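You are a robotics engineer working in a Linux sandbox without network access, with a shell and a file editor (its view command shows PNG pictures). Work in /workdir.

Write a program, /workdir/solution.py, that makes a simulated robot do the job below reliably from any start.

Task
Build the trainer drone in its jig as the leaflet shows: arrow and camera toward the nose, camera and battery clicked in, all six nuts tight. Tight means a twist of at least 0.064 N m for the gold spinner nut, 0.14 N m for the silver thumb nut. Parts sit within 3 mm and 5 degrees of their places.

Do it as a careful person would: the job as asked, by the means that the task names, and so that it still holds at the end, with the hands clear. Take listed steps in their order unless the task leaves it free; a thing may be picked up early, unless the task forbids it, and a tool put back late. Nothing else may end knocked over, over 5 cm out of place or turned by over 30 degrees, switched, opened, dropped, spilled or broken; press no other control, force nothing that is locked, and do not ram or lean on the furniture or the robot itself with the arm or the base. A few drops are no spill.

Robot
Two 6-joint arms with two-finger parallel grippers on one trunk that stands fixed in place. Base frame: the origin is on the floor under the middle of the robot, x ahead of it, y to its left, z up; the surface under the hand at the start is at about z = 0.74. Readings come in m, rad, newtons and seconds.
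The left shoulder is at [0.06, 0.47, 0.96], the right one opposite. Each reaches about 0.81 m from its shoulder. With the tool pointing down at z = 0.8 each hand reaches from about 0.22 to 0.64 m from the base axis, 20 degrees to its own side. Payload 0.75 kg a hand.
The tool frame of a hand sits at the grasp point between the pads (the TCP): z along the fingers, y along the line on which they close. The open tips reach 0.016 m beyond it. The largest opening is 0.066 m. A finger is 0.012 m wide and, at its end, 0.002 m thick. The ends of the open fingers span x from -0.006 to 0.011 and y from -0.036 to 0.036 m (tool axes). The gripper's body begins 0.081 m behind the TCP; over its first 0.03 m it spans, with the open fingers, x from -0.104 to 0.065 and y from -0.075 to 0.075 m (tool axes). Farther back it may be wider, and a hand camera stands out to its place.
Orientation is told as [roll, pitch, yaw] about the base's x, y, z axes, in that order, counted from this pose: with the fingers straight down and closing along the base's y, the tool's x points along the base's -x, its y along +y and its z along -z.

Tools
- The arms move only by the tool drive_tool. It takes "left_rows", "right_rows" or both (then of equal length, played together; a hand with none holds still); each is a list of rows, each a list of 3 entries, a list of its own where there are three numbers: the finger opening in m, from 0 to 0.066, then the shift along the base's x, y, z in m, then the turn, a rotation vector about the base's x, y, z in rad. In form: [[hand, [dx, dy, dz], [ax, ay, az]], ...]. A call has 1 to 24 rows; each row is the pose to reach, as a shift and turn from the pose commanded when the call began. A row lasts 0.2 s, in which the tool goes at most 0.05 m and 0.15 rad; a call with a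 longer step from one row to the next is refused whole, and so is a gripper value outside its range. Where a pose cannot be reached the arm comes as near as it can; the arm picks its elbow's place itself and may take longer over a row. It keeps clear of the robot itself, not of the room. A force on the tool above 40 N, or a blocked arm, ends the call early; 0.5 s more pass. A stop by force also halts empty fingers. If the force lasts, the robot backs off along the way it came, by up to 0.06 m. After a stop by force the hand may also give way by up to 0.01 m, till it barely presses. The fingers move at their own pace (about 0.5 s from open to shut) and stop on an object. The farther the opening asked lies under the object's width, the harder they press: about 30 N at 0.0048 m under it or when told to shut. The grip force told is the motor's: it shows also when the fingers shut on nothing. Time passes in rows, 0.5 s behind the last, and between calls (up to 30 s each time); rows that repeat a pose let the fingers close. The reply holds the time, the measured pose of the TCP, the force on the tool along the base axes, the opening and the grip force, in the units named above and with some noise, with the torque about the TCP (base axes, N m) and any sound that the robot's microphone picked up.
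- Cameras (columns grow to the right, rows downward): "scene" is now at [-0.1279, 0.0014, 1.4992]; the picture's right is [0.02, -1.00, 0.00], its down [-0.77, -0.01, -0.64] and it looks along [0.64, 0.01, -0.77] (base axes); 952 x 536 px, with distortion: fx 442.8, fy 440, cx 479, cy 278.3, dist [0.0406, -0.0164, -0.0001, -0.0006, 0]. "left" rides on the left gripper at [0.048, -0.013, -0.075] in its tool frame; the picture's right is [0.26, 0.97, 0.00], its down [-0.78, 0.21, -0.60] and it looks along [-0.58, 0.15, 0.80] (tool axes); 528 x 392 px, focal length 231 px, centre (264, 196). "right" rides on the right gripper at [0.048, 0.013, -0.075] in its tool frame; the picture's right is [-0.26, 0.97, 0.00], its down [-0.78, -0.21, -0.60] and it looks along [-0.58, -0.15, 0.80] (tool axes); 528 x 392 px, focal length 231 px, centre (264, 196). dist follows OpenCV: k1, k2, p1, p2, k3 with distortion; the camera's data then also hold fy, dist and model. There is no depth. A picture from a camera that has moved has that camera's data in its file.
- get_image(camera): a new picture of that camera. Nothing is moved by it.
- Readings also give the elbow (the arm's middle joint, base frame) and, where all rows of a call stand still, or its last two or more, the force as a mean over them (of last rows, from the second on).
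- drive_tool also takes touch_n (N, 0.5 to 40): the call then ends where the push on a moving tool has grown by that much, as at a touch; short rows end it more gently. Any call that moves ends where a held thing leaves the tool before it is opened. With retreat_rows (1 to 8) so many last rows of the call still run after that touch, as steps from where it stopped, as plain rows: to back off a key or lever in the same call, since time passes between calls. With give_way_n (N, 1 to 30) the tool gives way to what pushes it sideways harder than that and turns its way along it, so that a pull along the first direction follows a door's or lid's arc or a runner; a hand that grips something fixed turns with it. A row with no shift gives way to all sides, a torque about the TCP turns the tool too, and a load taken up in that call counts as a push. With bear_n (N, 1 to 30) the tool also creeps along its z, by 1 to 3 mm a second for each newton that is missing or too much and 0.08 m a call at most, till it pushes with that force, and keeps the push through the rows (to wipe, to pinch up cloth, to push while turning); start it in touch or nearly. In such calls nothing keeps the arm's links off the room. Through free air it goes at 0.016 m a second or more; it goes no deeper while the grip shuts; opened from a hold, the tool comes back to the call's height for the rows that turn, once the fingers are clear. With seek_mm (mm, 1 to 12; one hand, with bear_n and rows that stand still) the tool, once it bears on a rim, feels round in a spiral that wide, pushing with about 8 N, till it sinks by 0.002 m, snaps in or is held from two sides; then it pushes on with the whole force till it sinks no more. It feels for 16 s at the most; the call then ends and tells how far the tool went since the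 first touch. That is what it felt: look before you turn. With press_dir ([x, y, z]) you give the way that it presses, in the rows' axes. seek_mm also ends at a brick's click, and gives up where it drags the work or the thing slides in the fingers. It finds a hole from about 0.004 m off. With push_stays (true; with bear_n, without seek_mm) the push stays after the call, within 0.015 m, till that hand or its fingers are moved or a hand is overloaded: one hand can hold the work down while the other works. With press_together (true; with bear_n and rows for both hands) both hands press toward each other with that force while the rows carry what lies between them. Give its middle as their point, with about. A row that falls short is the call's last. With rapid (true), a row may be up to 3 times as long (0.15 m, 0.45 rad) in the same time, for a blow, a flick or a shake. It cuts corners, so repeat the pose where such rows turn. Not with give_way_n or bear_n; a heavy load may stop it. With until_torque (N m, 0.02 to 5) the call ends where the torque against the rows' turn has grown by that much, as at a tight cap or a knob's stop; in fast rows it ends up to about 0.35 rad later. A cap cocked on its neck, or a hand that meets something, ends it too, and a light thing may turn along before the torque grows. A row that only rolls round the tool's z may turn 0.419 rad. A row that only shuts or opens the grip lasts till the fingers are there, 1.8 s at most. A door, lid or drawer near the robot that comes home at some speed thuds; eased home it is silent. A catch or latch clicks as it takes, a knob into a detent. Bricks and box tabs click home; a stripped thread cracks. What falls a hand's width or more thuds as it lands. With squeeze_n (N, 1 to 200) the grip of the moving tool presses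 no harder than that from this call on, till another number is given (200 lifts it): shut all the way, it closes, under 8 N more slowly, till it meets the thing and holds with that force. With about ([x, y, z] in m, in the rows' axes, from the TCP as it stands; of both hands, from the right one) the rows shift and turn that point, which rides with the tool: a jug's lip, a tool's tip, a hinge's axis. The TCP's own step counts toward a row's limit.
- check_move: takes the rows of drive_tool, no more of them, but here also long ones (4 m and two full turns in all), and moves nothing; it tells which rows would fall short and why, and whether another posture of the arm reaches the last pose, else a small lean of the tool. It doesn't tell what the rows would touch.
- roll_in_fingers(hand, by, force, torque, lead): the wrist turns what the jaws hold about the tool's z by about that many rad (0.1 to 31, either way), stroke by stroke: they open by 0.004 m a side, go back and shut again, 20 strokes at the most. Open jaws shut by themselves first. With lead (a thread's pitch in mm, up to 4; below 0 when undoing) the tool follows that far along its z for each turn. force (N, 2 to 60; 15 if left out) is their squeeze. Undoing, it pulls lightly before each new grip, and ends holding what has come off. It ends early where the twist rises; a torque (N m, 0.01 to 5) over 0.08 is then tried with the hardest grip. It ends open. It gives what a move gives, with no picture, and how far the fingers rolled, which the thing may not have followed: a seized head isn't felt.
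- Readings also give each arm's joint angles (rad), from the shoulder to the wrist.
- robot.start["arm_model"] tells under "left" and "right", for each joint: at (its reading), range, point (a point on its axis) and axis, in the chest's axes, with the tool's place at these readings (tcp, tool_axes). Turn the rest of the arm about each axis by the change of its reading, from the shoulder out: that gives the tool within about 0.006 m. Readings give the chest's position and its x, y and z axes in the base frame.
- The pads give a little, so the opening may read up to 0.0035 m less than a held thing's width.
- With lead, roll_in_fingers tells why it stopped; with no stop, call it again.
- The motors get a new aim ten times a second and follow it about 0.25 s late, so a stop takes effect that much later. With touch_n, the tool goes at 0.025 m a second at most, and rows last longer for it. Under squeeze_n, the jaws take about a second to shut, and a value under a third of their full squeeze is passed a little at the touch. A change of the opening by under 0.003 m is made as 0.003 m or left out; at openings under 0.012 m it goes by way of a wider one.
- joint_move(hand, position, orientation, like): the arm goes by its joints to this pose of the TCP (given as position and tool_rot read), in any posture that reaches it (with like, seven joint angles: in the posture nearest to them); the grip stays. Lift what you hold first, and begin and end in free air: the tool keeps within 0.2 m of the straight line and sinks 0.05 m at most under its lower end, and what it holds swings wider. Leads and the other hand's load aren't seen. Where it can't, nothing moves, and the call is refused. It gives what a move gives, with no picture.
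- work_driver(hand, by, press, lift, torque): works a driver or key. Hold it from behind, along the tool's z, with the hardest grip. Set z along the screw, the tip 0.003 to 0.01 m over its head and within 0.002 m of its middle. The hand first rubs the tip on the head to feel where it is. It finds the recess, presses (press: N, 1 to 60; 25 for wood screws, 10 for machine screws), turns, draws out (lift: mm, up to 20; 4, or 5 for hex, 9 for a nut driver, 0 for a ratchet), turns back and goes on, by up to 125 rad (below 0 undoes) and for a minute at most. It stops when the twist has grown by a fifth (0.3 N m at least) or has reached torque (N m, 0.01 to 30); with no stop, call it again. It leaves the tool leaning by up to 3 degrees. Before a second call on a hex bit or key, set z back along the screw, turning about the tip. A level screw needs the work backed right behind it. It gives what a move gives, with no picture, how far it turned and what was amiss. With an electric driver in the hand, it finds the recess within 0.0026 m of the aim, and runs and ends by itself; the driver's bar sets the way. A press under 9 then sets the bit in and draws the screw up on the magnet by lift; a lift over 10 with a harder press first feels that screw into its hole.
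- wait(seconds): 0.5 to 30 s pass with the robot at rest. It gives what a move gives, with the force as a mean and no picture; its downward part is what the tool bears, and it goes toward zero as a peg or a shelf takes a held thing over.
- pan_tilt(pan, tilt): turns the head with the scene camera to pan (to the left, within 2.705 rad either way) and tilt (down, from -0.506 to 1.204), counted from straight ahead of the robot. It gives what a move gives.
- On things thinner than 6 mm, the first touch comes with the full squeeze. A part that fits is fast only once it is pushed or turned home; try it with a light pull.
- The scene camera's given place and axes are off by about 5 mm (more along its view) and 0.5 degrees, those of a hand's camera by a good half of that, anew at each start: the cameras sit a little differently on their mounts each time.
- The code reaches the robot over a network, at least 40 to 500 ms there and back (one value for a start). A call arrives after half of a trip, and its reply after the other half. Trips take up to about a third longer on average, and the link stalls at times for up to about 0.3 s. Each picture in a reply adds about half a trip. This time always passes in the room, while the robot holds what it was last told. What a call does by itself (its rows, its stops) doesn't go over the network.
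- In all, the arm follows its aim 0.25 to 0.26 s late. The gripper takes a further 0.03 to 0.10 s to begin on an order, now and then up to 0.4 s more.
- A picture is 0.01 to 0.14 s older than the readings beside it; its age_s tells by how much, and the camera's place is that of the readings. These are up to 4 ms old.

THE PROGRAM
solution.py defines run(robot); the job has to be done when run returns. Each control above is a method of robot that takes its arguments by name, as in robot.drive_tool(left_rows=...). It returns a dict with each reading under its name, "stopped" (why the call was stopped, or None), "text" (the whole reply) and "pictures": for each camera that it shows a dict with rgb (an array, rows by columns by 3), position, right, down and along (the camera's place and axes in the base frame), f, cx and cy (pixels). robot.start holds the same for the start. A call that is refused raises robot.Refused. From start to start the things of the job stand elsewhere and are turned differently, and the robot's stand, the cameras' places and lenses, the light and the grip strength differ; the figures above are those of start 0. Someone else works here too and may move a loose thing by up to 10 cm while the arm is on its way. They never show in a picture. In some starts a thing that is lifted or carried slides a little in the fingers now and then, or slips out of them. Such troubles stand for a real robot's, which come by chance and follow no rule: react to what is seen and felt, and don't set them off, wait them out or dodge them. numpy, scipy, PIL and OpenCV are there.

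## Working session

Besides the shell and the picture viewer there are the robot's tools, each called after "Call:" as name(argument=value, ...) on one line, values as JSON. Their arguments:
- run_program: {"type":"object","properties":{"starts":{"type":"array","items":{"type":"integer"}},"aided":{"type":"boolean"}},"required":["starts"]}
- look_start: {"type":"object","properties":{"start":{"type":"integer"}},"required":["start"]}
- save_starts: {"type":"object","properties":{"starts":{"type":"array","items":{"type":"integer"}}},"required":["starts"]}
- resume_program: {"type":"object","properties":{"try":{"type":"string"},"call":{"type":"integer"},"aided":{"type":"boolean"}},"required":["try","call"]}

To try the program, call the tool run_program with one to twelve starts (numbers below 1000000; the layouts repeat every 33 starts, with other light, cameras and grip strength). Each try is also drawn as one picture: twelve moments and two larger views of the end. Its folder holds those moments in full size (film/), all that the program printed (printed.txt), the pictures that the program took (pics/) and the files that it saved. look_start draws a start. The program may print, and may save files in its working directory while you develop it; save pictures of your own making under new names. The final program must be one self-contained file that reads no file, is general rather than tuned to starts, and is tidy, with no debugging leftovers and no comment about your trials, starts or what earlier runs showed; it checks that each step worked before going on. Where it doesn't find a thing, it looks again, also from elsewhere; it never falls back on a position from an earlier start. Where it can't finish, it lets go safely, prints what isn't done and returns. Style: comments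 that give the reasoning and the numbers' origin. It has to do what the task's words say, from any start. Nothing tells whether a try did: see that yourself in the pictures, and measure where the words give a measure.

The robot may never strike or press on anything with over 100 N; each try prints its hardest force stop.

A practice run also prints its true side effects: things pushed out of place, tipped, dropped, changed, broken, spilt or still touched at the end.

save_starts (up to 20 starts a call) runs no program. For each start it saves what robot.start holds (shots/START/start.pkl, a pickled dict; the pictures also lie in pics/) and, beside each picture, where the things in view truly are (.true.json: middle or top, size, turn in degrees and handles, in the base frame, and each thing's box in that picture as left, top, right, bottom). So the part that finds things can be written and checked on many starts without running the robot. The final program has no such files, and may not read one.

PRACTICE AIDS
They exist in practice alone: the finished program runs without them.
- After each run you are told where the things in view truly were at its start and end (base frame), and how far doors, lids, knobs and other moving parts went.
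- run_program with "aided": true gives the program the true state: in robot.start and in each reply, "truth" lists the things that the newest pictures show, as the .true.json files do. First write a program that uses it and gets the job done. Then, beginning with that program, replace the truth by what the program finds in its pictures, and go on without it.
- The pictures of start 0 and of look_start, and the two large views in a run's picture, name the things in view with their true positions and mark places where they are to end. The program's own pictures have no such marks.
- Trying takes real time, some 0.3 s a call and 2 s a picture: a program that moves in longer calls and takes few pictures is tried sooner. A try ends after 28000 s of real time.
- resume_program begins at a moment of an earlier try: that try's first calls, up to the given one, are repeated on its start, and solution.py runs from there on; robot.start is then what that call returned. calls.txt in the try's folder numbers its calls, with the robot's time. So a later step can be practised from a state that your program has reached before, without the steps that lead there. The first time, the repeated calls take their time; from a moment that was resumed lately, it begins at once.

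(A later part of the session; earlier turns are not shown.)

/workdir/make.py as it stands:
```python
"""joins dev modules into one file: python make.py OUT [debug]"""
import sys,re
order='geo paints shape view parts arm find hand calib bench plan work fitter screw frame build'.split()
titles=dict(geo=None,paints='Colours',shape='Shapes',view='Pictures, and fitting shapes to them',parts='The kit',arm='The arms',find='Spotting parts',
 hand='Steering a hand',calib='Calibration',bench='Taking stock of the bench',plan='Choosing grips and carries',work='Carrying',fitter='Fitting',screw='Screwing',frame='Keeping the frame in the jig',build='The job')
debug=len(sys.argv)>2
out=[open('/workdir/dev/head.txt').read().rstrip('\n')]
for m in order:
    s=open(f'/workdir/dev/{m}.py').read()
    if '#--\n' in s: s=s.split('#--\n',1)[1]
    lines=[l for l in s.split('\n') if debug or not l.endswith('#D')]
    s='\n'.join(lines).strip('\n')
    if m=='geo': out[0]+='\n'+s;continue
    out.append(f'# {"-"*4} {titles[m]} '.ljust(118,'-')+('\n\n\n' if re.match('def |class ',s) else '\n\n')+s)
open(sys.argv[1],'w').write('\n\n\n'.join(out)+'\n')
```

```bash
cd /workdir; grep -v '#D$' dev/plan.py
```

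```text
from bench import *
#--
HOVER = 0.05
# The jig is screwed to the bench this far behind its front edge. Before that edge stands the robot's own deck.
BENCH_FRONT = 0.243
OWN_DECK = Shape([box(0, 195, -800, 800, 700, 840, BLACK)]), np.eye(4)


def skin(low, high, spacing):
    """Points all over the sides and the first end of a four-sided loft."""
    low, high = np.array(low, float), np.array(high, float)
    u, v, w = (np.linspace(0, 1, int(length / spacing) + 2) for length in (
        norm(high[1] - high[0]), norm(high[3] - high[0]), norm(high[0] - low[0])))
    u, v, w = (x.reshape(-1, 1) for x in np.meshgrid(u, v, w))
    c = low[:, None] * (1 - w) + high[:, None] * w
    points = (c[0] * (1 - u) + c[1] * u) * (1 - v) + (c[3] * (1 - u) + c[2] * u) * v
    return points[((u % 1 == 0) | (v % 1 == 0) | (w == 0)).ravel()] * MM


def hand_points():
    """Points on the hand in the tool's frame, and with which finger each moves (1, -1, or 0 for none).

    The blocks are the rail, the unused camera, the wrist and the hand's camera, each grown by 3 mm.
    """
    rings = [[(x0, y0, z), (x1, y0, z), (x1, y1, z), (x0, y1, z)] for z, x0, x1, y0, y1 in FINGER_SECTIONS]
    finger = np.vstack([skin(a, b, spacing) for a, b, spacing in zip(rings, rings[1:], (4.5, 7, 9, 10))])
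    blocks = np.vstack([skin(*([(x0, -y, z), (x1, -y, z), (x1, y, z), (x0, y, z)] for z in (z0, z1)), spacing)
                        for x0, x1, y, z0, z1, spacing in ((-40, 28, 78, -72, -108, 9), (-107, -52, 24, -78, -133, 9),
                                                           (-38, 38, 33, -108, -200, 20), (34, 62, 26, -61, -89, 9))])
    sides = np.r_[np.ones(len(finger)), -np.ones(len(finger)), np.zeros(len(blocks))]
    return np.vstack([finger, finger * (1, -1, 1), blocks]).astype(np.float32), sides.astype(np.float32)


HAND, FINGER_SIDE = hand_points()
CORNERS = np.unique((HAND @ np.array([(x, y, z) for x in (-2, -1, -0.3, 0.3, 1, 2) for y in (-0.3, 0.3) for z in (1,)]).T).argmax(0))


def hand_at(tools, openings, some=slice(None)):
    """The hand's points for a stack of tool poses."""
    tools = np.asarray(tools, np.float32)
    spread = np.multiply.outer(np.broadcast_to(openings, len(tools)) / 2, FINGER_SIDE[some]).astype(np.float32)
    return HAND[some] @ tools[:, :3, :3].transpose(0, 2, 1) + tools[:, None, :3, 3] + spread[..., None] * tools[:, None, :3, 1]


class Room:
    """A map of how high things stand on the bench, in cells of 1 mm. Hands come and go from above."""

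    CORNER, CELLS = np.array([0.1, -0.8]), np.array([950, 1600])

    def __init__(self, bodies):
        self.maps = {0: np.full(self.CELLS, TABLE, np.float32)}
        for shape, T in bodies + [OWN_DECK]:
            for (low, high, _, _), normals, offsets in zip(shape.solids, shape.normals, shape.offsets):
                corners = apply(T, np.vstack([low, high]))
                cells = np.rint((corners[:, :2] - self.CORNER) / MM).astype(np.int32)
                (i0, j0), (i1, j1) = np.clip([cells.min(0), cells.max(0) + 1], 0, self.CELLS)
                if i0 == i1 or j0 == j1:
                    continue
                inside = np.zeros((i1 - i0, j1 - j0), np.uint8)
                cv2.fillConvexPoly(inside, cv2.convexHull((cells - (i0, j0))[:, ::-1].astype(np.int32)), 1)
                x, y = np.ogrid[i0:i1, j0:j1]
                x, y, top = x * MM + self.CORNER[0] - T[0, 3], y * MM + self.CORNER[1] - T[1, 3], corners[:, 2].max()
                for n, offset in zip(normals @ T[:3, :3].T, offsets):
                    if n[2] > 0.2:
                        top = np.minimum(top, T[2, 3] + (offset - n[0] * x - n[1] * y) / n[2])
                patch = self.maps[0][i0:i1, j0:j1]
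                np.maximum(patch, top * inside, out=patch)

    def headroom(self, points, margin):
        """The least height of each set of points above all that lies within margin (mm) of them."""
        if margin not in self.maps:
            self.maps[margin] = cv2.dilate(self.maps[0], cv2.getStructuringElement(cv2.MORPH_ELLIPSE, (2 * margin + 1,) * 2))
        i, j = (np.clip((points[..., k] - np.float32(self.CORNER[k] - MM / 2)) * np.float32(1 / MM), 0, self.CELLS[k] - 1)
                .astype(np.int32) for k in (0, 1))
        return (points[..., 2] - self.maps[margin][i, j]).min(-1)


def tip_drop(lean):
    """How far the fingertips' lowest corners lie under the pads' point when the tool leans."""
    return (3 * math.cos(lean) + 5 * abs(math.sin(lean))) * MM


def square_grips(kind):
    """The tool's poses in a part's frame, turned round each hold's closing axis as far as the part leaves room."""
    rows = []
    for centre, axis, width, cost in kind.holds:
        ahead = -UP if abs(axis[2]) < 0.5 else np.array([0, 1.0, 0])
        for angle in np.radians(np.arange(-180, 180, 6)):
            z = rot(axis * angle) @ ahead
            R = np.column_stack([np.cross(axis, z), axis, z])
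            if any((lie @ z)[2] < -0.45 for lie in kind.rests + kind.falls if abs(lie[2] @ axis) < 0.5) or z[2] < -0.45:
                rows.append((pose(R, centre - R @ PAD), centre, width, cost))
    T, _, width, _ = (np.array(column) for column in zip(*rows))
    free = np.ones(len(T), bool)
    for first in range(0, len(T), 100):
        points = hand_at(T[first:first + 100], width[first:first + 100] + 6 * MM)
        for ball, normals, offsets in zip(kind.shape.balls, kind.shape.normals, kind.shape.offsets):
            grip, point = np.nonzero(((points - ball[:3].astype(np.float32)) ** 2).sum(-1) < (ball[3] + MM) ** 2)
            free[first + grip[(points[grip, point] @ normals.T - offsets).max(1) < 0.3 * MM]] = False
    return [row for row, ok in zip(rows, free) if ok]


def hub_grips(kind):
    """A propeller's blades leave no room for a fingertip's whole width, and a sloping blade twists out of a grip.

    So the tool leans, and the low corners of its tips pinch the hub: one on the low side of a blade's root, the
    other in the gap opposite. They stand 3.5 mm over the hub's foot, where the first lies on the blade.
    """
    s, rows = 1 if kind is BLUE_PROP else -1, []
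    for blade in (0, 120, 240):
        for aside, cost in ((13, 0.3), (21, 0.0), (28, 0.3)):
            toward = s * rot_z(math.radians(blade - s * aside))[:, 1]
            for lean in np.radians(np.arange(12, 47, 4)):
                z, edge = -toward * math.sin(lean) - UP * math.cos(lean), toward * math.cos(lean) - UP * math.sin(lean)
                for x in (edge, -edge):
                    R = np.column_stack([x, np.cross(z, x), z])
                    pad = (3.5 * UP - 5.3 * edge - 3 * z) * MM
                    rows.append((pose(R, pad - R @ PAD), 5 * MM * UP, 12.6 * MM, cost + 3 * max(0, 0.35 - lean, lean - 0.62)))
    return rows


def blade_grips(kind, middle, low):
    """Where the hub is shut in, a blade is pinched edge to edge, far out where it slopes least, to move it clear.

    middle: how far aside the blade's middle lies there, and low: how high the fingertips are to end (mm).
    """
    s, rows = 1 if kind is BLUE_PROP else -1, []
    for blade in np.radians((0, 120, 240)):
        for lean in np.radians(np.arange(0, 45, 4)):
            for facing in (0, math.pi):
                R = rot_z(blade) @ rot_x(0.1 * s) @ rot_y(-lean) @ DOWN @ rot_z(facing)
                pad = rot_z(blade) @ (46, s * middle, low) * MM + tip_drop(lean) * UP
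                rows.append((pose(R, pad - R @ PAD), rot_z(blade) @ (46, s * middle, low + 2) * MM, 16.5 * MM, ROUGH + 1))
    return rows


def propeller_grips(kind):
    """Upside down, the blades' roots lie much as before, but their ends 2 mm lower and swept the other way."""
    flipped = [(FLIPPED @ T, apply(FLIPPED, centre), *rest) for T, centre, *rest in hub_grips(kind) + blade_grips(kind, -1, 0.7)]
    return hub_grips(kind) + blade_grips(kind, 1, 2.5) + flipped


class Grips:
    """All ways to hold a kind: the tool's pose in the part's frame, the point between the pads, the width, a cost."""

    def __init__(self, kind):
        rows = propeller_grips(kind) if kind in PROPS else square_grips(kind)
        self.T, self.centre, self.width, self.cost = (np.array(column) for column in zip(*rows))

    def like(self, grip):
        """Which grips are much the same as one of them."""
        return (norm(self.centre - self.centre[grip]) < 5 * MM) & (norm(self.T[:, :3, 1:3] - self.T[grip, :3, 1:3]).max(1) < 0.25)


GRIPS = {}


def grips_of(kind):
    if kind not in GRIPS:
        GRIPS[kind] = Grips(kind)
    return GRIPS[kind]


def strain(hand, tools):
    """A cost for how near each pose takes the arm to its limits; infinite beyond them."""
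    q = hand.joints_for(tools)
    slack = np.minimum(q - LOWEST, HIGHEST - q) / (0.2, 0.08, 0.35, 0.3, 0.3, 0.15)
    return np.where(reachable(q), (np.maximum(0, 1 - slack) ** 2).sum(-1), np.inf)


def ease(hand, kind, T, exact=False):
    """The cost of each grip on a part at pose T, the things round it aside.

    Where the place has to be exact, it also counts how flat the camera looks at it, and whether the camera shows
    the points that have to fit.
    """
    grips = grips_of(kind)
    tools = T @ grips.T
    cost = np.full(len(tools), np.inf)
    k = np.flatnonzero((tools[:, 2, 2] < -0.5) & (abs(tools[:, 2, 1]) < 0.6) & ((grips.cost < ROUGH) | (not exact)))
    k = k[hand_at(tools[k], grips.width[k], CORNERS)[..., 2].min(1, initial=9) > TABLE - 0.5 * MM]
    tools = tools[k]
    above = tools + np.outer(np.r_[UP, 0], [0, 0, 0, max(HOVER, exact * (kind.entry + 0.015))])
    flat = 1 - unit(tools[:, :3, :3] @ (hand.mount[:3, 3] - PAD))[:, 2]
    cost[k] = (grips.cost[k] / 2 + (2.0 if exact else 1.3) * np.maximum(strain(hand, tools), strain(hand, above))
               + 1.5 * (1 + tools[:, 2, 2]) + (1.5 if exact else 0.5) * flat)
    if exact:
        seen = ((kind.marks - grips.T[k, None, :3, 3]) @ grips.T[k, :3, :3] - hand.mount[:3, 3]) @ hand.mount[:3, :3]
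        u, v = (seen[..., axis] / np.maximum(seen[..., 2], MM) * 231 for axis in (0, 1))
        # The shut fingers fill the picture from 35 px above its middle down, but for the gap between them.
        hidden = (abs(u) > 250) | (v < -185) | ((v > -35 + 0.3 * abs(u)) & (abs(u) > 20))
        cost[k] += 1.2 * hidden.mean(1)
    return cost


def crowding(room, tools, width):
    """A cost for how near the hand, its fingers open by 4 mm a side or shut, comes to things; infinite if it touches."""
    cost = np.zeros(len(tools))
    for first in range(0, len(tools), 100):
        k = slice(first, first + 100)
        points = np.hstack([hand_at(tools[k], width[k] + 8 * MM), hand_at(tools[k], width[k], slice(0, 2 * (FINGER_SIDE > 0).sum(), 2))])
        cost[k] = sum(price * (room.headroom(points, margin) < -0.5 * MM) for margin, price in ((3, 1.0), (6, 0.4), (10, 0.15)))
        cost[k][room.headroom(points, 1) < -0.5 * MM] = np.inf
    return cost


def cheapest(kind, cost, places, batch=60, most=900):
    """The grip that costs least once the crowding at some places, each a room and the part's pose in it, is added."""
    grips, best, pick = grips_of(kind), np.inf, None
    order = np.argsort(cost)[:most]
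    order = order[np.isfinite(cost[order])]
    for first in range(0, len(order), batch):
        k = order[first:first + batch]
        total = cost[k]
        for room, T in places:
            k, total = k[total < best], total[total < best]
            total = total + crowding(room, T @ grips.T[k], grips.width[k])
        if len(k) and total.min() < best:
            best, pick = total.min(), k[total.argmin()]
    return best, pick


class Move:
    """One carry: a hand takes a part with a grip to a pose. There it is fitted (final), left to topple, or set down."""

    def __init__(self, cost=np.inf, hand=None, grip=None, goal=None, final=False, topples=False):
        self.cost, self.hand, self.grip, self.goal, self.final, self.topples = cost, hand, grip, goal, final, topples


def direct(hands, part, seats, room, penalty):
    """The best way to take a part straight to one of its seats."""
    moves = []
    for hand in hands:
        take = ease(hand, part.kind, part.T) + penalty
        for seat in seats:
            cost, grip = cheapest(part.kind, take + ease(hand, part.kind, seat, True), [(room, part.T), (room, seat)])
            moves.append(Move(cost, hand, grip, seat, final=True))
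    return min(moves, key=lambda move: move.cost)


def resting_places(kind, room, jig, turns):
    """Free spots of the bench, spread out and as near as may be to where both hands reach, each with a cost."""
    spots = np.stack(np.meshgrid(np.arange(0.26, 0.62, 0.01), np.arange(-0.45, 0.451, 0.01)), -1).reshape(-1, 2)
    far = np.max([norm(spots - shoulder[:2]) for shoulder in SHOULDER.values()], 0)
    # What slips out of the fingers near the bench's edge may end on the floor.
    risk = 1.5 * np.maximum(0, 1 - (spots[:, 0] - jig[0, 3] + BENCH_FRONT) / 0.13) ** 2
    outline = np.vstack([kind.shape.a[::len(kind.shape.a) // 40 + 1], kind.shape.core])
    places = []
    for R in turns:
        lying = np.array([kind.resting(rot_z(yaw) @ R) for yaw in np.radians(np.arange(0, 360, 30 if kind.fold < 2 else 15))])
        free, roomy = np.zeros((2, len(spots), len(lying)), bool)
        for k, T in enumerate(lying):
            points = (apply(T, outline) * (1, 1, 0) + np.pad(spots, ((0, 0), (0, 1)), constant_values=TABLE)[:, None])
            feet = apply(T, kind.shape.a)
            front = spots[:, 0] + feet[feet[:, 2] < TABLE + 0.5 * MM, 0].min()
            free[:, k] = (room.headroom(points, 6) > -0.5 * MM) & (front > jig[0, 3] - BENCH_FRONT + 0.025)
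            roomy[:, k] = room.headroom(points, 20) > -0.5 * MM
        worth = np.where(free.any(1), 0.3 * free.mean(1) + 0.2 * (free & roomy).mean(1) - 3 * far - risk, -np.inf)
        # Ten spots, or more of them where each allows only a few turns of the part.
        enough = len(places) + 100
        for count in range(30):
            i = worth.argmax()
            if np.isinf(worth[i]) or count >= 10 and len(places) > enough:
                break
            places += [(shifted(T, (*spots[i], 0)), risk[i] + 0.3 * ~ok) for T, ok in zip(lying[free[i]], roomy[i][free[i]])]
            worth[norm(spots - spots[i]) < 0.055] = -np.inf
    return places


# A stop on the way costs time and adds a chance of dropping the part.
STOP = 1.5


def by_relay(hands, part, seats, room, later, jig, penalty):
    """The best first carry of a way that sets the part down, where the later room is free, and takes it up anew.

    The way may have up to three stops: to turn a part over, or to change hands. The crowding at a stop is slow to work
    out, so that is done only once the stop is on what then seems the best way.
    """
    kind, grips = part.kind, grips_of(part.kind)

    def costs(room, T, exact=False):
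        """A table by hand and grip."""
        cost = np.array([ease(hand, kind, T, exact) for hand in hands], np.float32)
        k = np.flatnonzero(np.isfinite(cost).any(0))
        cost[:, k] += crowding(room, T @ grips.T[k], grips.width[k]) if room else 0
        return cost

    take, give = costs(room, part.T) + penalty, np.min([costs(room, seat, True) for seat in seats], 0)
    fallen = all((part.T[2, :3] * R[2]).sum() < 0.7 for R in kind.rests) and kind.fold
    places = resting_places(kind, later, jig, kind.rests + kind.falls * bool(fallen))
    here, tight = np.array([costs(None, T) for T, _ in places]), np.array([cost for _, cost in places])
    worked_out = set()
    while places:
        # finishes[n] is what it costs to finish from each grip with n more stops at the most.
        finishes, onwards = [give], []
        for _ in range(3):
            onwards.append((here + finishes[-1]).min((1, 2)) + tight)
            finishes.append(np.minimum(give, (here + (onwards[-1] + STOP)[:, None, None]).min(0)))
        totals = (here + take).min((1, 2)) + onwards[2]
        way = [totals.argmin()]
        if np.isinf(totals[way[0]]):
            break
        for n in (2, 1):
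            hand, grip = np.unravel_index((here[way[-1]] + finishes[n]).argmin(), give.shape)
            if finishes[n][hand, grip] < give[hand, grip]:
                way.append((here[:, hand, grip] + onwards[n - 1]).argmin())
        if worked_out.issuperset(way):
            hand, grip = np.unravel_index((here[way[0]] + take).argmin(), give.shape)
            return Move(totals[way[0]], hands[hand], grip, places[way[0]][0])
        for k in set(way) - worked_out:
            here[k] = costs(later, places[k][0])
        worked_out.update(way)
    return Move()


def backed_off(tool):
    """The tool drawn back level by 70 mm, which takes the fingers from under a toppling part."""
    return shifted(tool, -0.07 * unit(tool[:3, 2] * (1, 1, 0)))


def by_toppling(hands, part, room, later, jig, penalty):
    """The best way to turn over a part that is too thin to be stood on its edge and taken up anew.

    It is held with the tool nearly level, so that it leans toward its right side, and let go.
    The more it leans, and the nearer its lowest corner is to the table, the surer it is to end right side up.
    """
    kind, grips, moves = part.kind, grips_of(part.kind), [Move()]
    spots = {tuple(apply(T, kind.shape.middle)[:2].round(3)): cost for T, cost in resting_places(kind, later, jig, kind.rests)}
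    ways = [(pose(rot_z(heading), (*spot, TABLE)), cost) for spot, cost in spots.items() for heading in np.radians(range(0, 360, 15))]
    for hand, lean in itertools.product(hands, np.radians((70, 78, 86, -70, -78, -86))):
        tool = pose(tool_turn(0, lean))
        held = tool @ np.linalg.inv(grips.T)
        lowest = (kind.shape.a @ held[:, 2, :3].T + held[:, 2, 3]).min(0)
        # In a posture so unlike those of its calibration, the hand keeps 15 mm off the table.
        height = -np.minimum(lowest, hand_at([tool], WIDEST)[0, :, 2].min() - 0.015)
        fall = 4 * np.maximum(0, 0.6 - held[:, 2, 2]) + 40 * (height + lowest)
        cost, grip = cheapest(kind, ease(hand, kind, part.T) + penalty + fall, [(room, part.T)])
        if grip is None or not ways:
            continue
        tools = np.array([T for T, _ in ways]) @ shifted(tool, height[grip] * UP)
        backs = np.array([backed_off(T) for T in tools])
        costs = (cost + np.array([risk for _, risk in ways])
                 + np.max([strain(hand, pose(None, lift * UP) @ T) for T in (tools, backs) for lift in (0, 2 * HOVER)], 0))
        k = np.flatnonzero(np.isfinite(costs))
        drawn = [tools[k] + share * (backs - tools)[k] for share in (0, 0.25, 0.5, 0.75, 1)]
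        # The wrist's joint is as low as the hand, and 45 mm thick round its middle.
        free = np.min([np.minimum(room.headroom(hand_at(T, WIDEST), 10),
                                  room.headroom((T[:, :3, 3] - WRIST * T[:, :3, 2])[:, None], 50) - 0.045) for T in drawn], 0)
        costs[k] += np.where(free > 5 * MM, 1.5 * (free < 0.012), np.inf)
        moves.append(Move(costs.min(), hand, grip, tools[costs.argmin()] @ inv(grips.T[grip]), topples=True))
    return min(moves, key=lambda move: move.cost)


def next_move(hands, part, seats, room, jig, penalty):
    straight = direct(hands, part, seats, room, penalty)
    if straight.cost < 3.0:
        return straight
    stop = by_relay(hands, part, seats, room, room, jig, penalty)
    return straight if straight.cost < stop.cost + STOP else stop


def seats_in(jig):
    """The leaflet's steps in their order, each a kind and where it goes. The jig's x runs to the tail."""
    def at(x, y, z, degrees=0):
        return jig @ pose(rot_z(math.radians(degrees)), np.array([x, y, z]) * MM)

    arms, clamp = DECK + PLATE, DECK + PLATE + BAR
    tray, prop = clamp + TUBE, arms + MOTOR
    motors = {d: MOTOR_X * rot_z(math.radians(d))[:2, 0] for d in (45, -45, 135, -135)}
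    return ([(BOTTOM, at(0, 0, DECK))]
            + [(GREY_ARM if abs(d) < 90 else RED_ARM, at(0, 0, arms, d)) for d in motors]
            + [(CLAMP_PLATE, at(0, 0, clamp)), (CAMERA, at(SOCKET_X, 0, arms)), (BOARD, at(0, 0, clamp + 2)), (TRAY, at(0, 0, tray))]
            + [(THUMB_NUT, at(x, 0, tray + PLATE)) for x in (STUD_X, -STUD_X)] + [(BATTERY, at(0, 0, tray + PLATE))]
            + [(BLUE_PROP if d in (45, -135) else WHITE_PROP, at(*xy, prop)) for d, xy in motors.items()]
            + [(SPINNER, at(*xy, prop + HUB)) for xy in motors.values()])


def alike(kind, seat):
    """All poses in which a part does as well as in a seat. A propeller or a nut may be turned anyhow."""
    count = kind.fold if kind.fold in (1, 2) else 24
    return [seat @ pose(rot_z(2 * math.pi * k / count)) for k in range(count)]
```

```bash
cd /workdir; python make.py tmp/tidy.py; cat > tmp/lint.py <<'EOF'
import ast,sys,builtins,collections,symtable,re
src=open(sys.argv[1]).read();t=ast.parse(src)
top=collections.defaultdict(list)
def targets(n):
    return [x.id for x in ast.walk(n) if isinstance(x,ast.Name) and isinstance(x.ctx,ast.Store)]
for n in t.body:
    if isinstance(n,(ast.FunctionDef,ast.ClassDef)): top[n.name].append(n.lineno)
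    elif isinstance(n,(ast.Import,ast.ImportFrom)):
        for a in n.names: top[a.asname or a.name].append(n.lineno)
    elif isinstance(n,ast.Assign):
        for tt in n.targets:
            for x in targets(tt): top[x].append(n.lineno)
    elif isinstance(n,ast.For):
        for x in set(targets(n)): top[x].append(n.lineno)
print('dups',{k:v for k,v in top.items() if len(v)>1})
def walk(s):
    for y in s.get_symbols():
        if y.is_global() and y.is_referenced() and y.get_name() not in top and not hasattr(builtins,y.get_name()): print('undefined',y.get_name(),'in',s.get_name(),s.get_lineno())
        if s.get_type()=='function' and y.is_local() and not y.is_referenced() and not y.get_name().startswith(('_','.')) and y.get_name()!='self':
            if not any(y.get_name() in [z.get_name() for z in c.get_symbols() if z.is_free()] for c in s.get_children()): print('unused local',y.get_name(),'in',s.get_name(),s.get_lineno())
    for c in s.get_children(): walk(c)
walk(symtable.symtable(src,'x','exec'))
words=collections.Counter(re.findall(r'\w+',src))
for n in ast.walk(t):
    if isinstance(n,(ast.FunctionDef,ast.ClassDef)) and words[n.name]<2 and n.name!='run': print('unused def',n.name)
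for k in top:
    if words[k]<2: print('unused top',k)
at=collections.defaultdict(set)
for n in ast.walk(t):
    if isinstance(n,ast.Attribute): at[n.attr].add(type(n.ctx).__name__)
print('attrs only stored',[k for k,v in at.items() if v=={'Store'}])
L=src.split('\n');print(len(L),'lines; longest',max(map(len,L)),'over 140:',sum(len(l)>140 for l in L),'over 150',[i+1 for i,l in enumerate(L) if len(l)>150])
EOF
python tmp/lint.py tmp/tidy.py; sed -n 1,53p dev/dlog.py | grep -n "class Proxy" -A22
```

```text
dups {'PAINTS': [92, 123]}
undefined z in top 0
undefined hold in top 0
undefined angle in top 0
undefined s in top 0
undefined k in top 0
unused local z0 in prism 163
unused local z1 in prism 163
unused local q in genexpr 176
unused local z in genexpr 176
unused local half in wall 181
unused local mid in wall 181
unused local T in moved 188
unused local chance in __init__ 199
unused local axis in across 569
unused local x in across 569
unused local y in across 569
unused local z in across 569
unused local width in across 569
unused local cost in across 569
unused local x in round_about 574
unused local z in round_about 574
unused local width in round_about 574
unused local cost in round_about 574
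unused local degrees in askew 583
unused local width in askew 583
unused local angle in __init__ 772
unused local back in misses 1133
unused local suit in painted 1237
unused local point in nearby 1262
unused local radius in nearby 1262
unused local others in best_views 1273
unused local middle in best_views 1273
unused local kind in agreement 1291
unused local T in agreement 1291
unused local others in agreement 1291
unused local finder in look_for 1297
unused local lift in look_for 1297
unused local dice in look_askew 1326
unused local middle in look_askew 1326
unused local turns in look_askew 1326
unused local found in recognise 1340
unused local doubtful in take_stock 1435
unused local R in resting_places 1695
unused local exact in costs 1736
unused local prop in seats_in 1817
unused local seat in alike 1833
unused local board in arrow_way 1877
unused local but in bodies 1886
unused local depths in sweep 1965
unused local known in look_through 1978
unused local stagger in survey 1989
unused local match in look 2020
unused local length in look 2020
unused local shifts in slid 2070
unused local held in put_aside 2133
unused local match in locate_frame 2212
unused local length in locate_frame 2212
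unused local length in locate 2218
unused local R in poke 2803
unused local bodies in spin_clear 2822
unused local arc in spin_clear 2822
unused local blade in spin_clear 2822
unused local line in nudge 2839
unused def at_height
attrs only stored ['share']
3091 lines; longest 151 over 140: 9 over 150 [2697]
34:class Proxy:
35-    def __init__(s,r): s.r=r;s.start=r.start;s.Refused=r.Refused;s.f=open('replies.txt','w')
36-    def __getattr__(s,name):
37-        def call(**k):
38-            S.calls+=1
39-            try: o=getattr(s.r,name)(**k)
40-            except s.r.Refused as e: log('REFUSED',name,e);raise
41-            S.clock=o.get('clock',S.clock)
42-            if o.get('truth'):
43-                S.truth=o['truth']
44-                with open('truth.txt','a') as f: f.write(f'{S.calls} '+'; '.join(f"{t['name']} {t.get('centre')} z{t.get('foot_top_z')} y{t.get('yaw')} t{t.get('tilt')}" for t in S.truth)+'\n')
45-            if name!='get_image': s.f.write(f'--- {S.calls} {name} { {a:b for a,b in k.items() if "rows" not in a} }\n{o["text"]}\n');s.f.flush()
46-            if o.get('stopped'): log('STOP',name,o['stopped'])
47-            for l in o['text'].split('\n'):
48-                if 'heard' in l: log('SOUND',l)
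49-            return o
50-        return call
51-def truth(name,seat,near=.06):
52-    t=sorted([t for t in S.truth if name in t['name']],key=lambda t:math.dist(t['centre'][:2],seat[:2,3]))
53-    return t and math.dist(t[0]['centre'][:2],seat[:2,3])<near and (t[0]['centre'][:2],t[0]['foot_top_z'][0],t[0]['yaw'],t[0]['tilt']) or ''
```

```bash
cd /workdir; grep -v '#D$' dev/calib.py; grep -v '#D$' dev/find.py | head -120
```

```text
from hand import *
from scipy.optimize import least_squares
#--
FLAT = np.array([0.01, 0.01, 0.002, 0.015, 0.015, 0.2])


def fit_mount(hand, shots):
    """Finds where the camera truly sits from the outlines of the fingertips, which move by a known amount."""
    views, outlines = [shot.bare(hand.told_mount) for shot in shots], []
    for view in views:
        o = Outline(view, view.fingers, np.eye(4), [], 100)
        # Only the straight last 34 mm of a finger are modelled well.
        o.weight = o.weight * (o.points[:, 2] > -18 * MM)
        o.search(24)
        outlines.append(o)
    steps = np.arange(-8, 8.1) * MM
    shifts = np.stack(np.meshgrid(steps, steps, steps), -1).reshape(-1, 3)
    score = -0.5 * (norm(shifts) / 0.003) ** 2
    for o in outlines:
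        k = o.weight > 0
        moves = shifts @ o.jacobian(o.points, 0)[k, :3].T
        score += (o.worth[k] * np.exp(-0.5 * ((o.found[k] - moves[..., None]) / 2) ** 2)).max(2).sum(1)
    T, stiffness = pose(None, shifts[score.argmax()]), np.diag(1 / np.array([0.003] * 3 + [0.006] * 3) ** 2)
    for reach in (5, 4, 3, 2, 2):
        H, g = stiffness.copy(), -stiffness @ np.r_[T[:3, 3], turn_of(T)]
        for view in views:
            o = Outline(view, view.fingers, T, [], 300)
            o.search(reach)
            points, spread = apply(T, o.points), 0.4 * reach
            miss, trust = o.pull(points, spread)
            J = o.jacobian(points, T[:3, 3])
            w = trust * o.weight * (o.points[:, 2] > -18 * MM) * min(1.0, o.step / 6) / spread ** 2
            H += J.T @ (J * w[:, None])
            g += J.T @ (miss * w)
        d = np.linalg.solve(H, g)
        T = shifted(turned(T, rot(d[3:]), T[:3, 3]), d[:3])
    return inv(T) @ hand.told_mount


# How large the errors of an arm may be: the large joints are off by a degree, the wrist's by three.
ARM_ERRORS = np.array([0.025, 0.012, 0.015, 0.06, 0.06, 0.06] + [0.003] * 3 + [0.0015] * 3 + [0.005] * 3)


def fit_arms(hands, sightings, guess):
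    """Calibrates the arms so that all sightings of the jig agree, and returns the jig's pose.

    A sighting is a hand, its joints' readings and the jig's pose in the frame of its camera.
    guess is where the scene camera saw the jig.
    """
    def misses(x):
        for hand, errors in zip(hands, x[3:].reshape(-1, 15)):
            hand.calibrate(errors.copy())
        back = inv(pose(rot_z(x[2]), (x[0], x[1], TABLE)))
        E = np.array([back @ hand.tool_at(q + hand.offsets) @ hand.mount @ seen for hand, q, seen in sightings])
        # A sighting is good to some 0.5 mm and 3 mrad, the scene camera to 8 mm and 6 mrad.
        return np.r_[E[:, :3, 3].ravel() / 0.0005, Rotation.from_matrix(E[:, :3, :3]).as_rotvec().ravel() / 0.003,
                     x[3:] / np.tile(ARM_ERRORS, len(hands)), (x[:3] - first[:3]) / (0.008, 0.008, 0.006)]

    first = np.r_[guess[:2, 3], yaw_of(guess), np.concatenate([hand.errors for hand in hands])]
    x = least_squares(misses, first, x_scale=0.01, max_nfev=8).x
    x = least_squares(misses, x, x_scale=0.01, max_nfev=8, loss='soft_l1', f_scale=2.0).x
    return pose(rot_z(x[2]), (x[0], x[1], TABLE))


def park(hand):
    """The joints with the hand drawn in beside the bench, out of the scene camera's and the other hand's way."""
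    return hand.joints_for(pose(tool_turn(0.3 * MIRROR[hand.side], 0), SHOULDER[hand.side] + (0.22, 0, 0.03)))


def bearing(hand, point):
    return math.atan2(*(point[:2] - SHOULDER[hand.side][:2])[::-1])


def outlook(hand, target, distance, R, uv, lowest):
    """The joints for a look at a point: the tool turned by R, and leaning out as far as the reach demands."""
    out = bearing(hand, target)
    for lean in np.arange(0, 1.2, 0.05):
        T = hand.viewpoint(target, distance, rot(lean * np.array([math.sin(out), -math.cos(out), 0])) @ R, uv)
        q = hand.joints_for(T)
        if reachable(q) and q[2] > 0.8 and T[2, 3] > lowest:
            return q
    return None


# Looks at the jig that turn every joint: heading, lean and roll (rad), distance (m), and the fingers' opening.
JIG_LOOKS = [(0, 0.45, 0, 0.30, WIDEST), (-0.7, 0.45, 0.2, 0.26, WIDEST), (-1.4, 0.2, -0.3, 0.26, 0.03),
             (0, 0.75, 0, 0.24, WIDEST), (0, 0.3, 0, 0.20, 0.045), (0.7, 0.45, -0.2, 0.26, WIDEST),
             (1.4, 0.2, 0.3, 0.26, 0.03), (0.3, 0.9, 0, 0.32, WIDEST)]


def calibrate(hands, guess):
    """Has each hand look at the jig from all round. Returns the jig's pose and the pictures."""
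    jig, seen, taken = guess, [], []
    for hand in hands:
        s, middle, shots = MIRROR[hand.side], jig[:3, 3] + 0.02 * UP, []
        for heading, lean, roll, distance, opening in JIG_LOOKS:
            R = rot_z(bearing(hand, middle) + s * heading) @ rot_y(-lean) @ rot_x(s * roll) @ DOWN
            q = outlook(hand, middle, distance, R, (264, 90), TABLE + 0.12)
            if q is None:
                continue
            hand.opening = opening
            hand.follow(hand.swing(q))
            shot = hand.look()
            shots.append(shot)
            hand.white = np.median([x.table for x in shots if x.table is not None], 0).astype(np.float32)
            for x in shots:
                x.white = hand.white
            guesses = [jig] + [T for _, T in Finder(shot).guesses(JIG, np.eye(3), jig[:2, 3], 0.16, 2)]
            T, match, _ = max((fit([shot], JIG.shape, T, [], [0.02] * 3 + [0.08] * 3, (10, 6, 3, 2)) for T in guesses),
                              key=lambda found: found[1])
            if match > 0.5:
                seen.append((hand, shot.joints, inv(shot.T) @ T))
                jig = fit_arms(hands, seen, guess)
        if sum(h is hand for h, _, _ in seen) < 3:
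            raise Trouble(f'the {hand.side} hand does not see the jig')
        hand.mount, hand.opening = fit_mount(hand, shots), WIDEST
        jig = fit_arms(hands, seen, guess)
        taken += shots
        hand.follow(hand.swing(park(hand)))
    for shot in taken:
        shot.place()
    return jig, taken
from arm import *
#--
BINS = 8


class Pattern:
    """The edges of a resting part as seen from above, round the spot that its key paint marks."""

    def __init__(self, kind, R):
        T = kind.resting(R)
        above = View({'rgb': np.zeros((800, 800, 3), np.uint8), 'f': 3000.0, 'cx': 400.5, 'cy': 400.5}, 1, pose(DOWN, (0, 0, 2.5)))
        o = Outline(above, kind.shape, T, [], 400)
        vivid = np.where(o.paints == UNKNOWN, -1, SCATTER[o.paints] + 0.2 * abs(LIGHT[o.paints] - 1))
        paints = np.where(vivid[0] > vivid[1], *o.paints)
        # Edges are drawn by their weight, and every paint gets a share however little of it there is.
        share = np.cumsum(o.weight * (o.weight > 0.5) * (paints != UNKNOWN) / np.sqrt(np.bincount(paints)[paints]))
        k = np.searchsorted(share, (np.arange(64) + 0.5) / 64 * share[-1])
        points, keyed = apply(T, o.points[k]), paints[k] == kind.key
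        # Of several patches of the key paint, the one nearest its first edge is taken.
        first = points[np.argmax(keyed)]
        self.anchor = points[keyed & (norm(points - first) < 0.045)].mean(0)
        self.spot = points[keyed & (norm(points - first) < 0.045)] - self.anchor
        self.points, self.paints = points - self.anchor, paints[k]
        self.along = unit((kind.shape.b - kind.shape.a)[o.edge[k]]) @ R.T
        self.T, self.radius = shifted(T, -self.anchor), norm(self.points[:, :2]).max()
        upright = R[2, 2] > 0.9
        self.period = 2 * math.pi / (kind.fold or 1e6) if upright else 2 * math.pi


PATTERNS = {}


class Finder:
    """Tries a part at all places and turns in one view, with edges and paints smeared so that a near miss scores."""

    def __init__(self, view):
        self.view, self.cache, self.explained = view, {}, np.zeros_like(view.covered)
        image = cv2.GaussianBlur(view.image, (0, 0), 0.7)
        gx, gy = (cv2.Sobel(image, -1, *d, scale=0.125) for d in ((1, 0), (0, 1)))
        xx, xy, yy = (gx * gx).sum(2), (gx * gy).sum(2), (gy * gy).sum(2)
        strength = (xx + yy) / (0.15 + image.mean(2)) ** 2
        strength = strength / (strength + 0.05 ** 2) * (view.covered == 0)
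        angle = np.arctan2(2 * xy, xx - yy)
        self.edges = np.stack([strength * np.maximum(0, np.cos(angle - 2 * math.pi * k / BINS)) ** 2
                               for k in range(BINS)]).astype(np.float32)

    def smeared(self, paint, reach):
        if (paint, reach) not in self.cache:
            disc = cv2.getStructuringElement(cv2.MORPH_ELLIPSE, (2 * reach + 1,) * 2)
            if paint is None:
                layers = np.stack([cv2.blur(cv2.dilate(e, disc), (3, 3)) for e in self.edges])
            else:
                layers = cv2.dilate(likeness(self.view.image, paint).astype(np.float32) * (self.view.covered == 0), disc)
            self.cache[paint, reach] = layers.astype(np.float16)
        return self.cache[paint, reach]

    def lookup(self, points):
        uv = self.view.pixels(points)
        u, v = np.moveaxis(np.clip(np.rint(uv), 0, self.view.size - 1).astype(int), -1, 0)
        return u, v, self.view.shows(uv, 0)

    def score(self, pattern, places, turns, reach):
        """The score of each place (rows) at each turn (columns); edges out of sight count for a little."""
        points = np.einsum('tij,pj->tpi', turns, pattern.points)
        u, v, shown = self.lookup(places[:, None, None] + points)
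        middle = places.mean(0) + points
        d = self.view.pixels(middle + MM * np.einsum('tij,pj->tpi', turns, pattern.along)) - self.view.pixels(middle)
        bins = np.rint(np.arctan2(d[..., 0], -d[..., 1]) * BINS / math.pi).astype(int) % BINS
        value = self.smeared(None, reach)[bins, v, u].astype(np.float32)
        for paint in np.unique(pattern.paints):
            k = pattern.paints == paint
            value[..., k] *= 0.15 + 0.85 * self.smeared(paint, reach)[v[..., k], u[..., k]].astype(np.float32)
        return np.where(shown, value, 0.25).mean(2)

    def guesses(self, kind, R, centre, span, count, lift=0.0, apart=0.5):
        """The likeliest distinct poses of a kind that rests as R, with its key paint within span of a centre.

        Poses in one place count as distinct when they are turned apart by so many rad.
        """
        name = kind, R.round(3).tobytes()
        if name not in PATTERNS:
            PATTERNS[name] = Pattern(kind, R)
        pattern = PATTERNS[name]
        pixel = norm(self.view.eye - (*centre, TABLE)) / self.view.f
        step = max(1.5 * pixel, 0.035 * pattern.radius, 1.5 * MM)
        reach = int(np.clip(round(step / pixel), 1, 5))
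        x, y = (np.arange(c - s, c + s, step) for c, s in zip(centre, np.broadcast_to(span, 2)))
        places = np.stack([*np.meshgrid(x, y), np.full((len(y), len(x)), pattern.anchor[2] + lift)], -1).reshape(-1, 3)
        u, v, shown = self.lookup(places)
        places = places[shown & (self.explained[v, u] == 0)]
        # Only the places that have edges of the key paint round them are worth turning the part on.
        a, r = np.arange(12) * math.pi / 6, np.resize(np.quantile(norm(pattern.spot[:, :2]), (0.3, 0.7)), 12)
        u, v, _ = self.lookup(places[:, None] + np.column_stack([r * np.cos(a), r * np.sin(a), 0 * a]))
        edge = self.smeared(None, reach).max(0)
        promise = (self.smeared(kind.key, reach + 1)[v, u].astype(np.float32) * edge[v, u]).mean(1)
        yaws = np.arange(0, pattern.period, 1.6 * step / pattern.radius)
        turns = np.array([rot_z(yaw) for yaw in yaws])
        order = np.argsort(-promise)[:30000 // len(yaws)]
        places = places[order[promise[order] > 0.12]]
        if not len(places):
            return []
        # Edge directions are worked out once for each patch of the table.
        patch = np.unique(np.rint(places[:, :2] / 0.06), axis=0, return_inverse=True)[1].ravel()
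        scores = np.zeros((len(places), len(yaws)))
        for k in range(patch.max() + 1):
            scores[patch == k] = self.score(pattern, places[patch == k], turns, reach)
        found = []
        while len(found) < count and scores.max() > 0.3:
            i, j = np.unravel_index(scores.argmax(), scores.shape)
            found.append((scores[i, j], pose(turns[j], places[i]) @ pattern.T))
            scores[np.ix_(norm(places - places[i]) < max(0.012, 0.3 * pattern.radius),
                          abs(wrap(yaws - yaws[j], pattern.period)) < apart)] = 0
        return found
```

```bash
cd /workdir; python - <<'EOF'
s=open('tmp/lint.py').read()
a=s.index("        if s.get_type()=='function'");b=s.index("    for c in s.get_children(): walk(c)")
s=s[:a]+s[b:]
s+='''
for f in ast.walk(t):
    if isinstance(f,ast.FunctionDef):
        st={x.id for x in ast.walk(f) if isinstance(x,ast.Name) and isinstance(x.ctx,ast.Store)}|{a.arg for a in f.args.args}
        ld={x.id for x in ast.walk(f) if isinstance(x,ast.Name) and isinstance(x.ctx,ast.Load)}
        if st-ld-{'_','self'}: print('unused in',f.name,st-ld-{'_','self'})
'''
open('tmp/lint.py','w').write(s)
EOF
python tmp/lint.py tmp/tidy.py; grep -n "at_height\|\.share\b" dev/*.py | cut -c1-170; grep -v '#D$' dev/view.py | sed -n 1,190p | grep -n '#\|"""' | cut -c1-150; sed -n 20,160p dev/parts.py | grep '#\|"""' | cut -c1-160
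```

```text
dups {'PAINTS': [92, 123]}
undefined z in top 0
undefined hold in top 0
undefined angle in top 0
undefined s in top 0
undefined k in top 0
unused def at_height
attrs only stored ['share']
3091 lines; longest 151 over 140: 9 over 150 [2697]
unused in recognise {'found'}
unused in grasp {'match', 'length'}
unused in locate_frame {'match', 'length'}
unused in locate {'length'}
unused in look {'match', 'length'}
dev/dbg.py:47:            Jp=np.array([((((d.a+0)[o.edge]*(1-o.share[:,None])+d.b[o.edge]*o.share[:,None])-o.points)@T[:3,:3].T*J[:,:3]).sum(1)/0.01 for d in D]).T
dev/view.py:62:    def at_height(self, uv, z):
dev/view.py:120:        self.edge, self.share = edge[keep], share[keep]
3:#--
7:    """A picture as from a pinhole camera at pose T, with colours relative to the bare table's."""
33:        """The part of the picture that shows a ball, or None if there is none."""
44:        """Marks the pixels that bodies cover."""
72:        """The colours at a table of image points (rows, columns, 2)."""
76:        """For each pixel: the distance, the body and its solid (-1: none), and the paint seen there."""
98:    """Points along the edges of a shape that a view should show, and the image edges found across them."""
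122:        # A stripe of paint under 1.5 px wide blurs into its neighbours, and its edges count for little.
127:        """Keeps, for each point, the few image edges within reach whose two sides suit its paints best."""
145:        """The mean gap from each projected point to the image edges near it, and the trust in it (0 to 1)."""
152:        """How far the points move across their edges (px) for a shift and a turn about a centre."""
160:    """Moves a shape from pose T onto the image edges.
164:    """
182:                # Neighbouring points share their errors: some 6 px of edge count as one measurement.
    # Sections of a blade: its radius, then y and z of the low edge and of the high edge.
    """An A3 sheet on a board that leans back."""
    """A place to grip: the fingers close on a point along an axis of the part (0, 1, 2)."""
    """Places to grip an upright cylinder, from all sides."""
# A hold that costs this much or more is too uncertain for fitting a part, but will do to bring it nearer.
    """The same holds with the fingers turned about the part's z, where the reach allows no square grip."""
# A spinner nut that lies at the end of the reach is pinched between its rim and its tip, whichever way it points.
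```

```bash
cd /workdir; sed -n 58,70p dev/view.py; sed -n 118,122p dev/view.py; grep -n "share" dev/view.py | cut -c1-120; sed -n 2697p tmp/tidy.py; awk 'length>140{print NR": "length}' tmp/tidy.py | tr '\n' ' '
```

```text
    def rays(self, uv):
        xy = (np.asarray(uv, float) - self.centre) / self.f
        return unit(np.concatenate([xy, np.ones_like(xy[..., :1])], -1)) @ self.T[:3, :3].T

    def at_height(self, uv, z):
        d = self.rays(uv)
        return self.eye + d * (z - self.eye[2]) / np.minimum(d[..., 2:], -1e-3)

    def shows(self, uv, margin=2):
        inside = np.all((uv >= margin) & (uv <= self.size - 1 - margin), -1)
        u, v = np.moveaxis(np.clip(np.rint(uv), 0, self.size - 1).astype(int), -1, 0)
        return inside & (self.covered[v, u] == 0)

        keep, paint = keep[own.any(0)], paint[:, own.any(0)]
        self.view, self.paints, self.step = view, paint, step
        self.edge, self.share = edge[keep], share[keep]
        self.points, self.uv, self.across = points[keep], uv[keep], across[keep]
        # A stripe of paint under 1.5 px wide blurs into its neighbours, and its edges count for little.
110:        edge, share = edge[k], 1 - (ends[k] - at) / length[k]
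111:        points = shape.a[edge] + (shape.b - shape.a)[edge] * share[:, None]
120:        self.edge, self.share = edge[keep], share[keep]
163:    Returns the pose, the share of its outline that was found, and that outline's length in px.
182:                # Neighbouring points share their errors: some 6 px of edge count as one measurement.
            top.T, top.match, _ = fit(self.overlook(hand, top.middle, 0.16), kind.shape, top.T, self.around(top), [3 * MM] * 3 + [0.03] * 3, (7, 4, 2))
668: 147 2022: 144 2532: 150 2670: 144 2697: 151 2710: 141 2729: 148 2788: 143 2835: 144 
```

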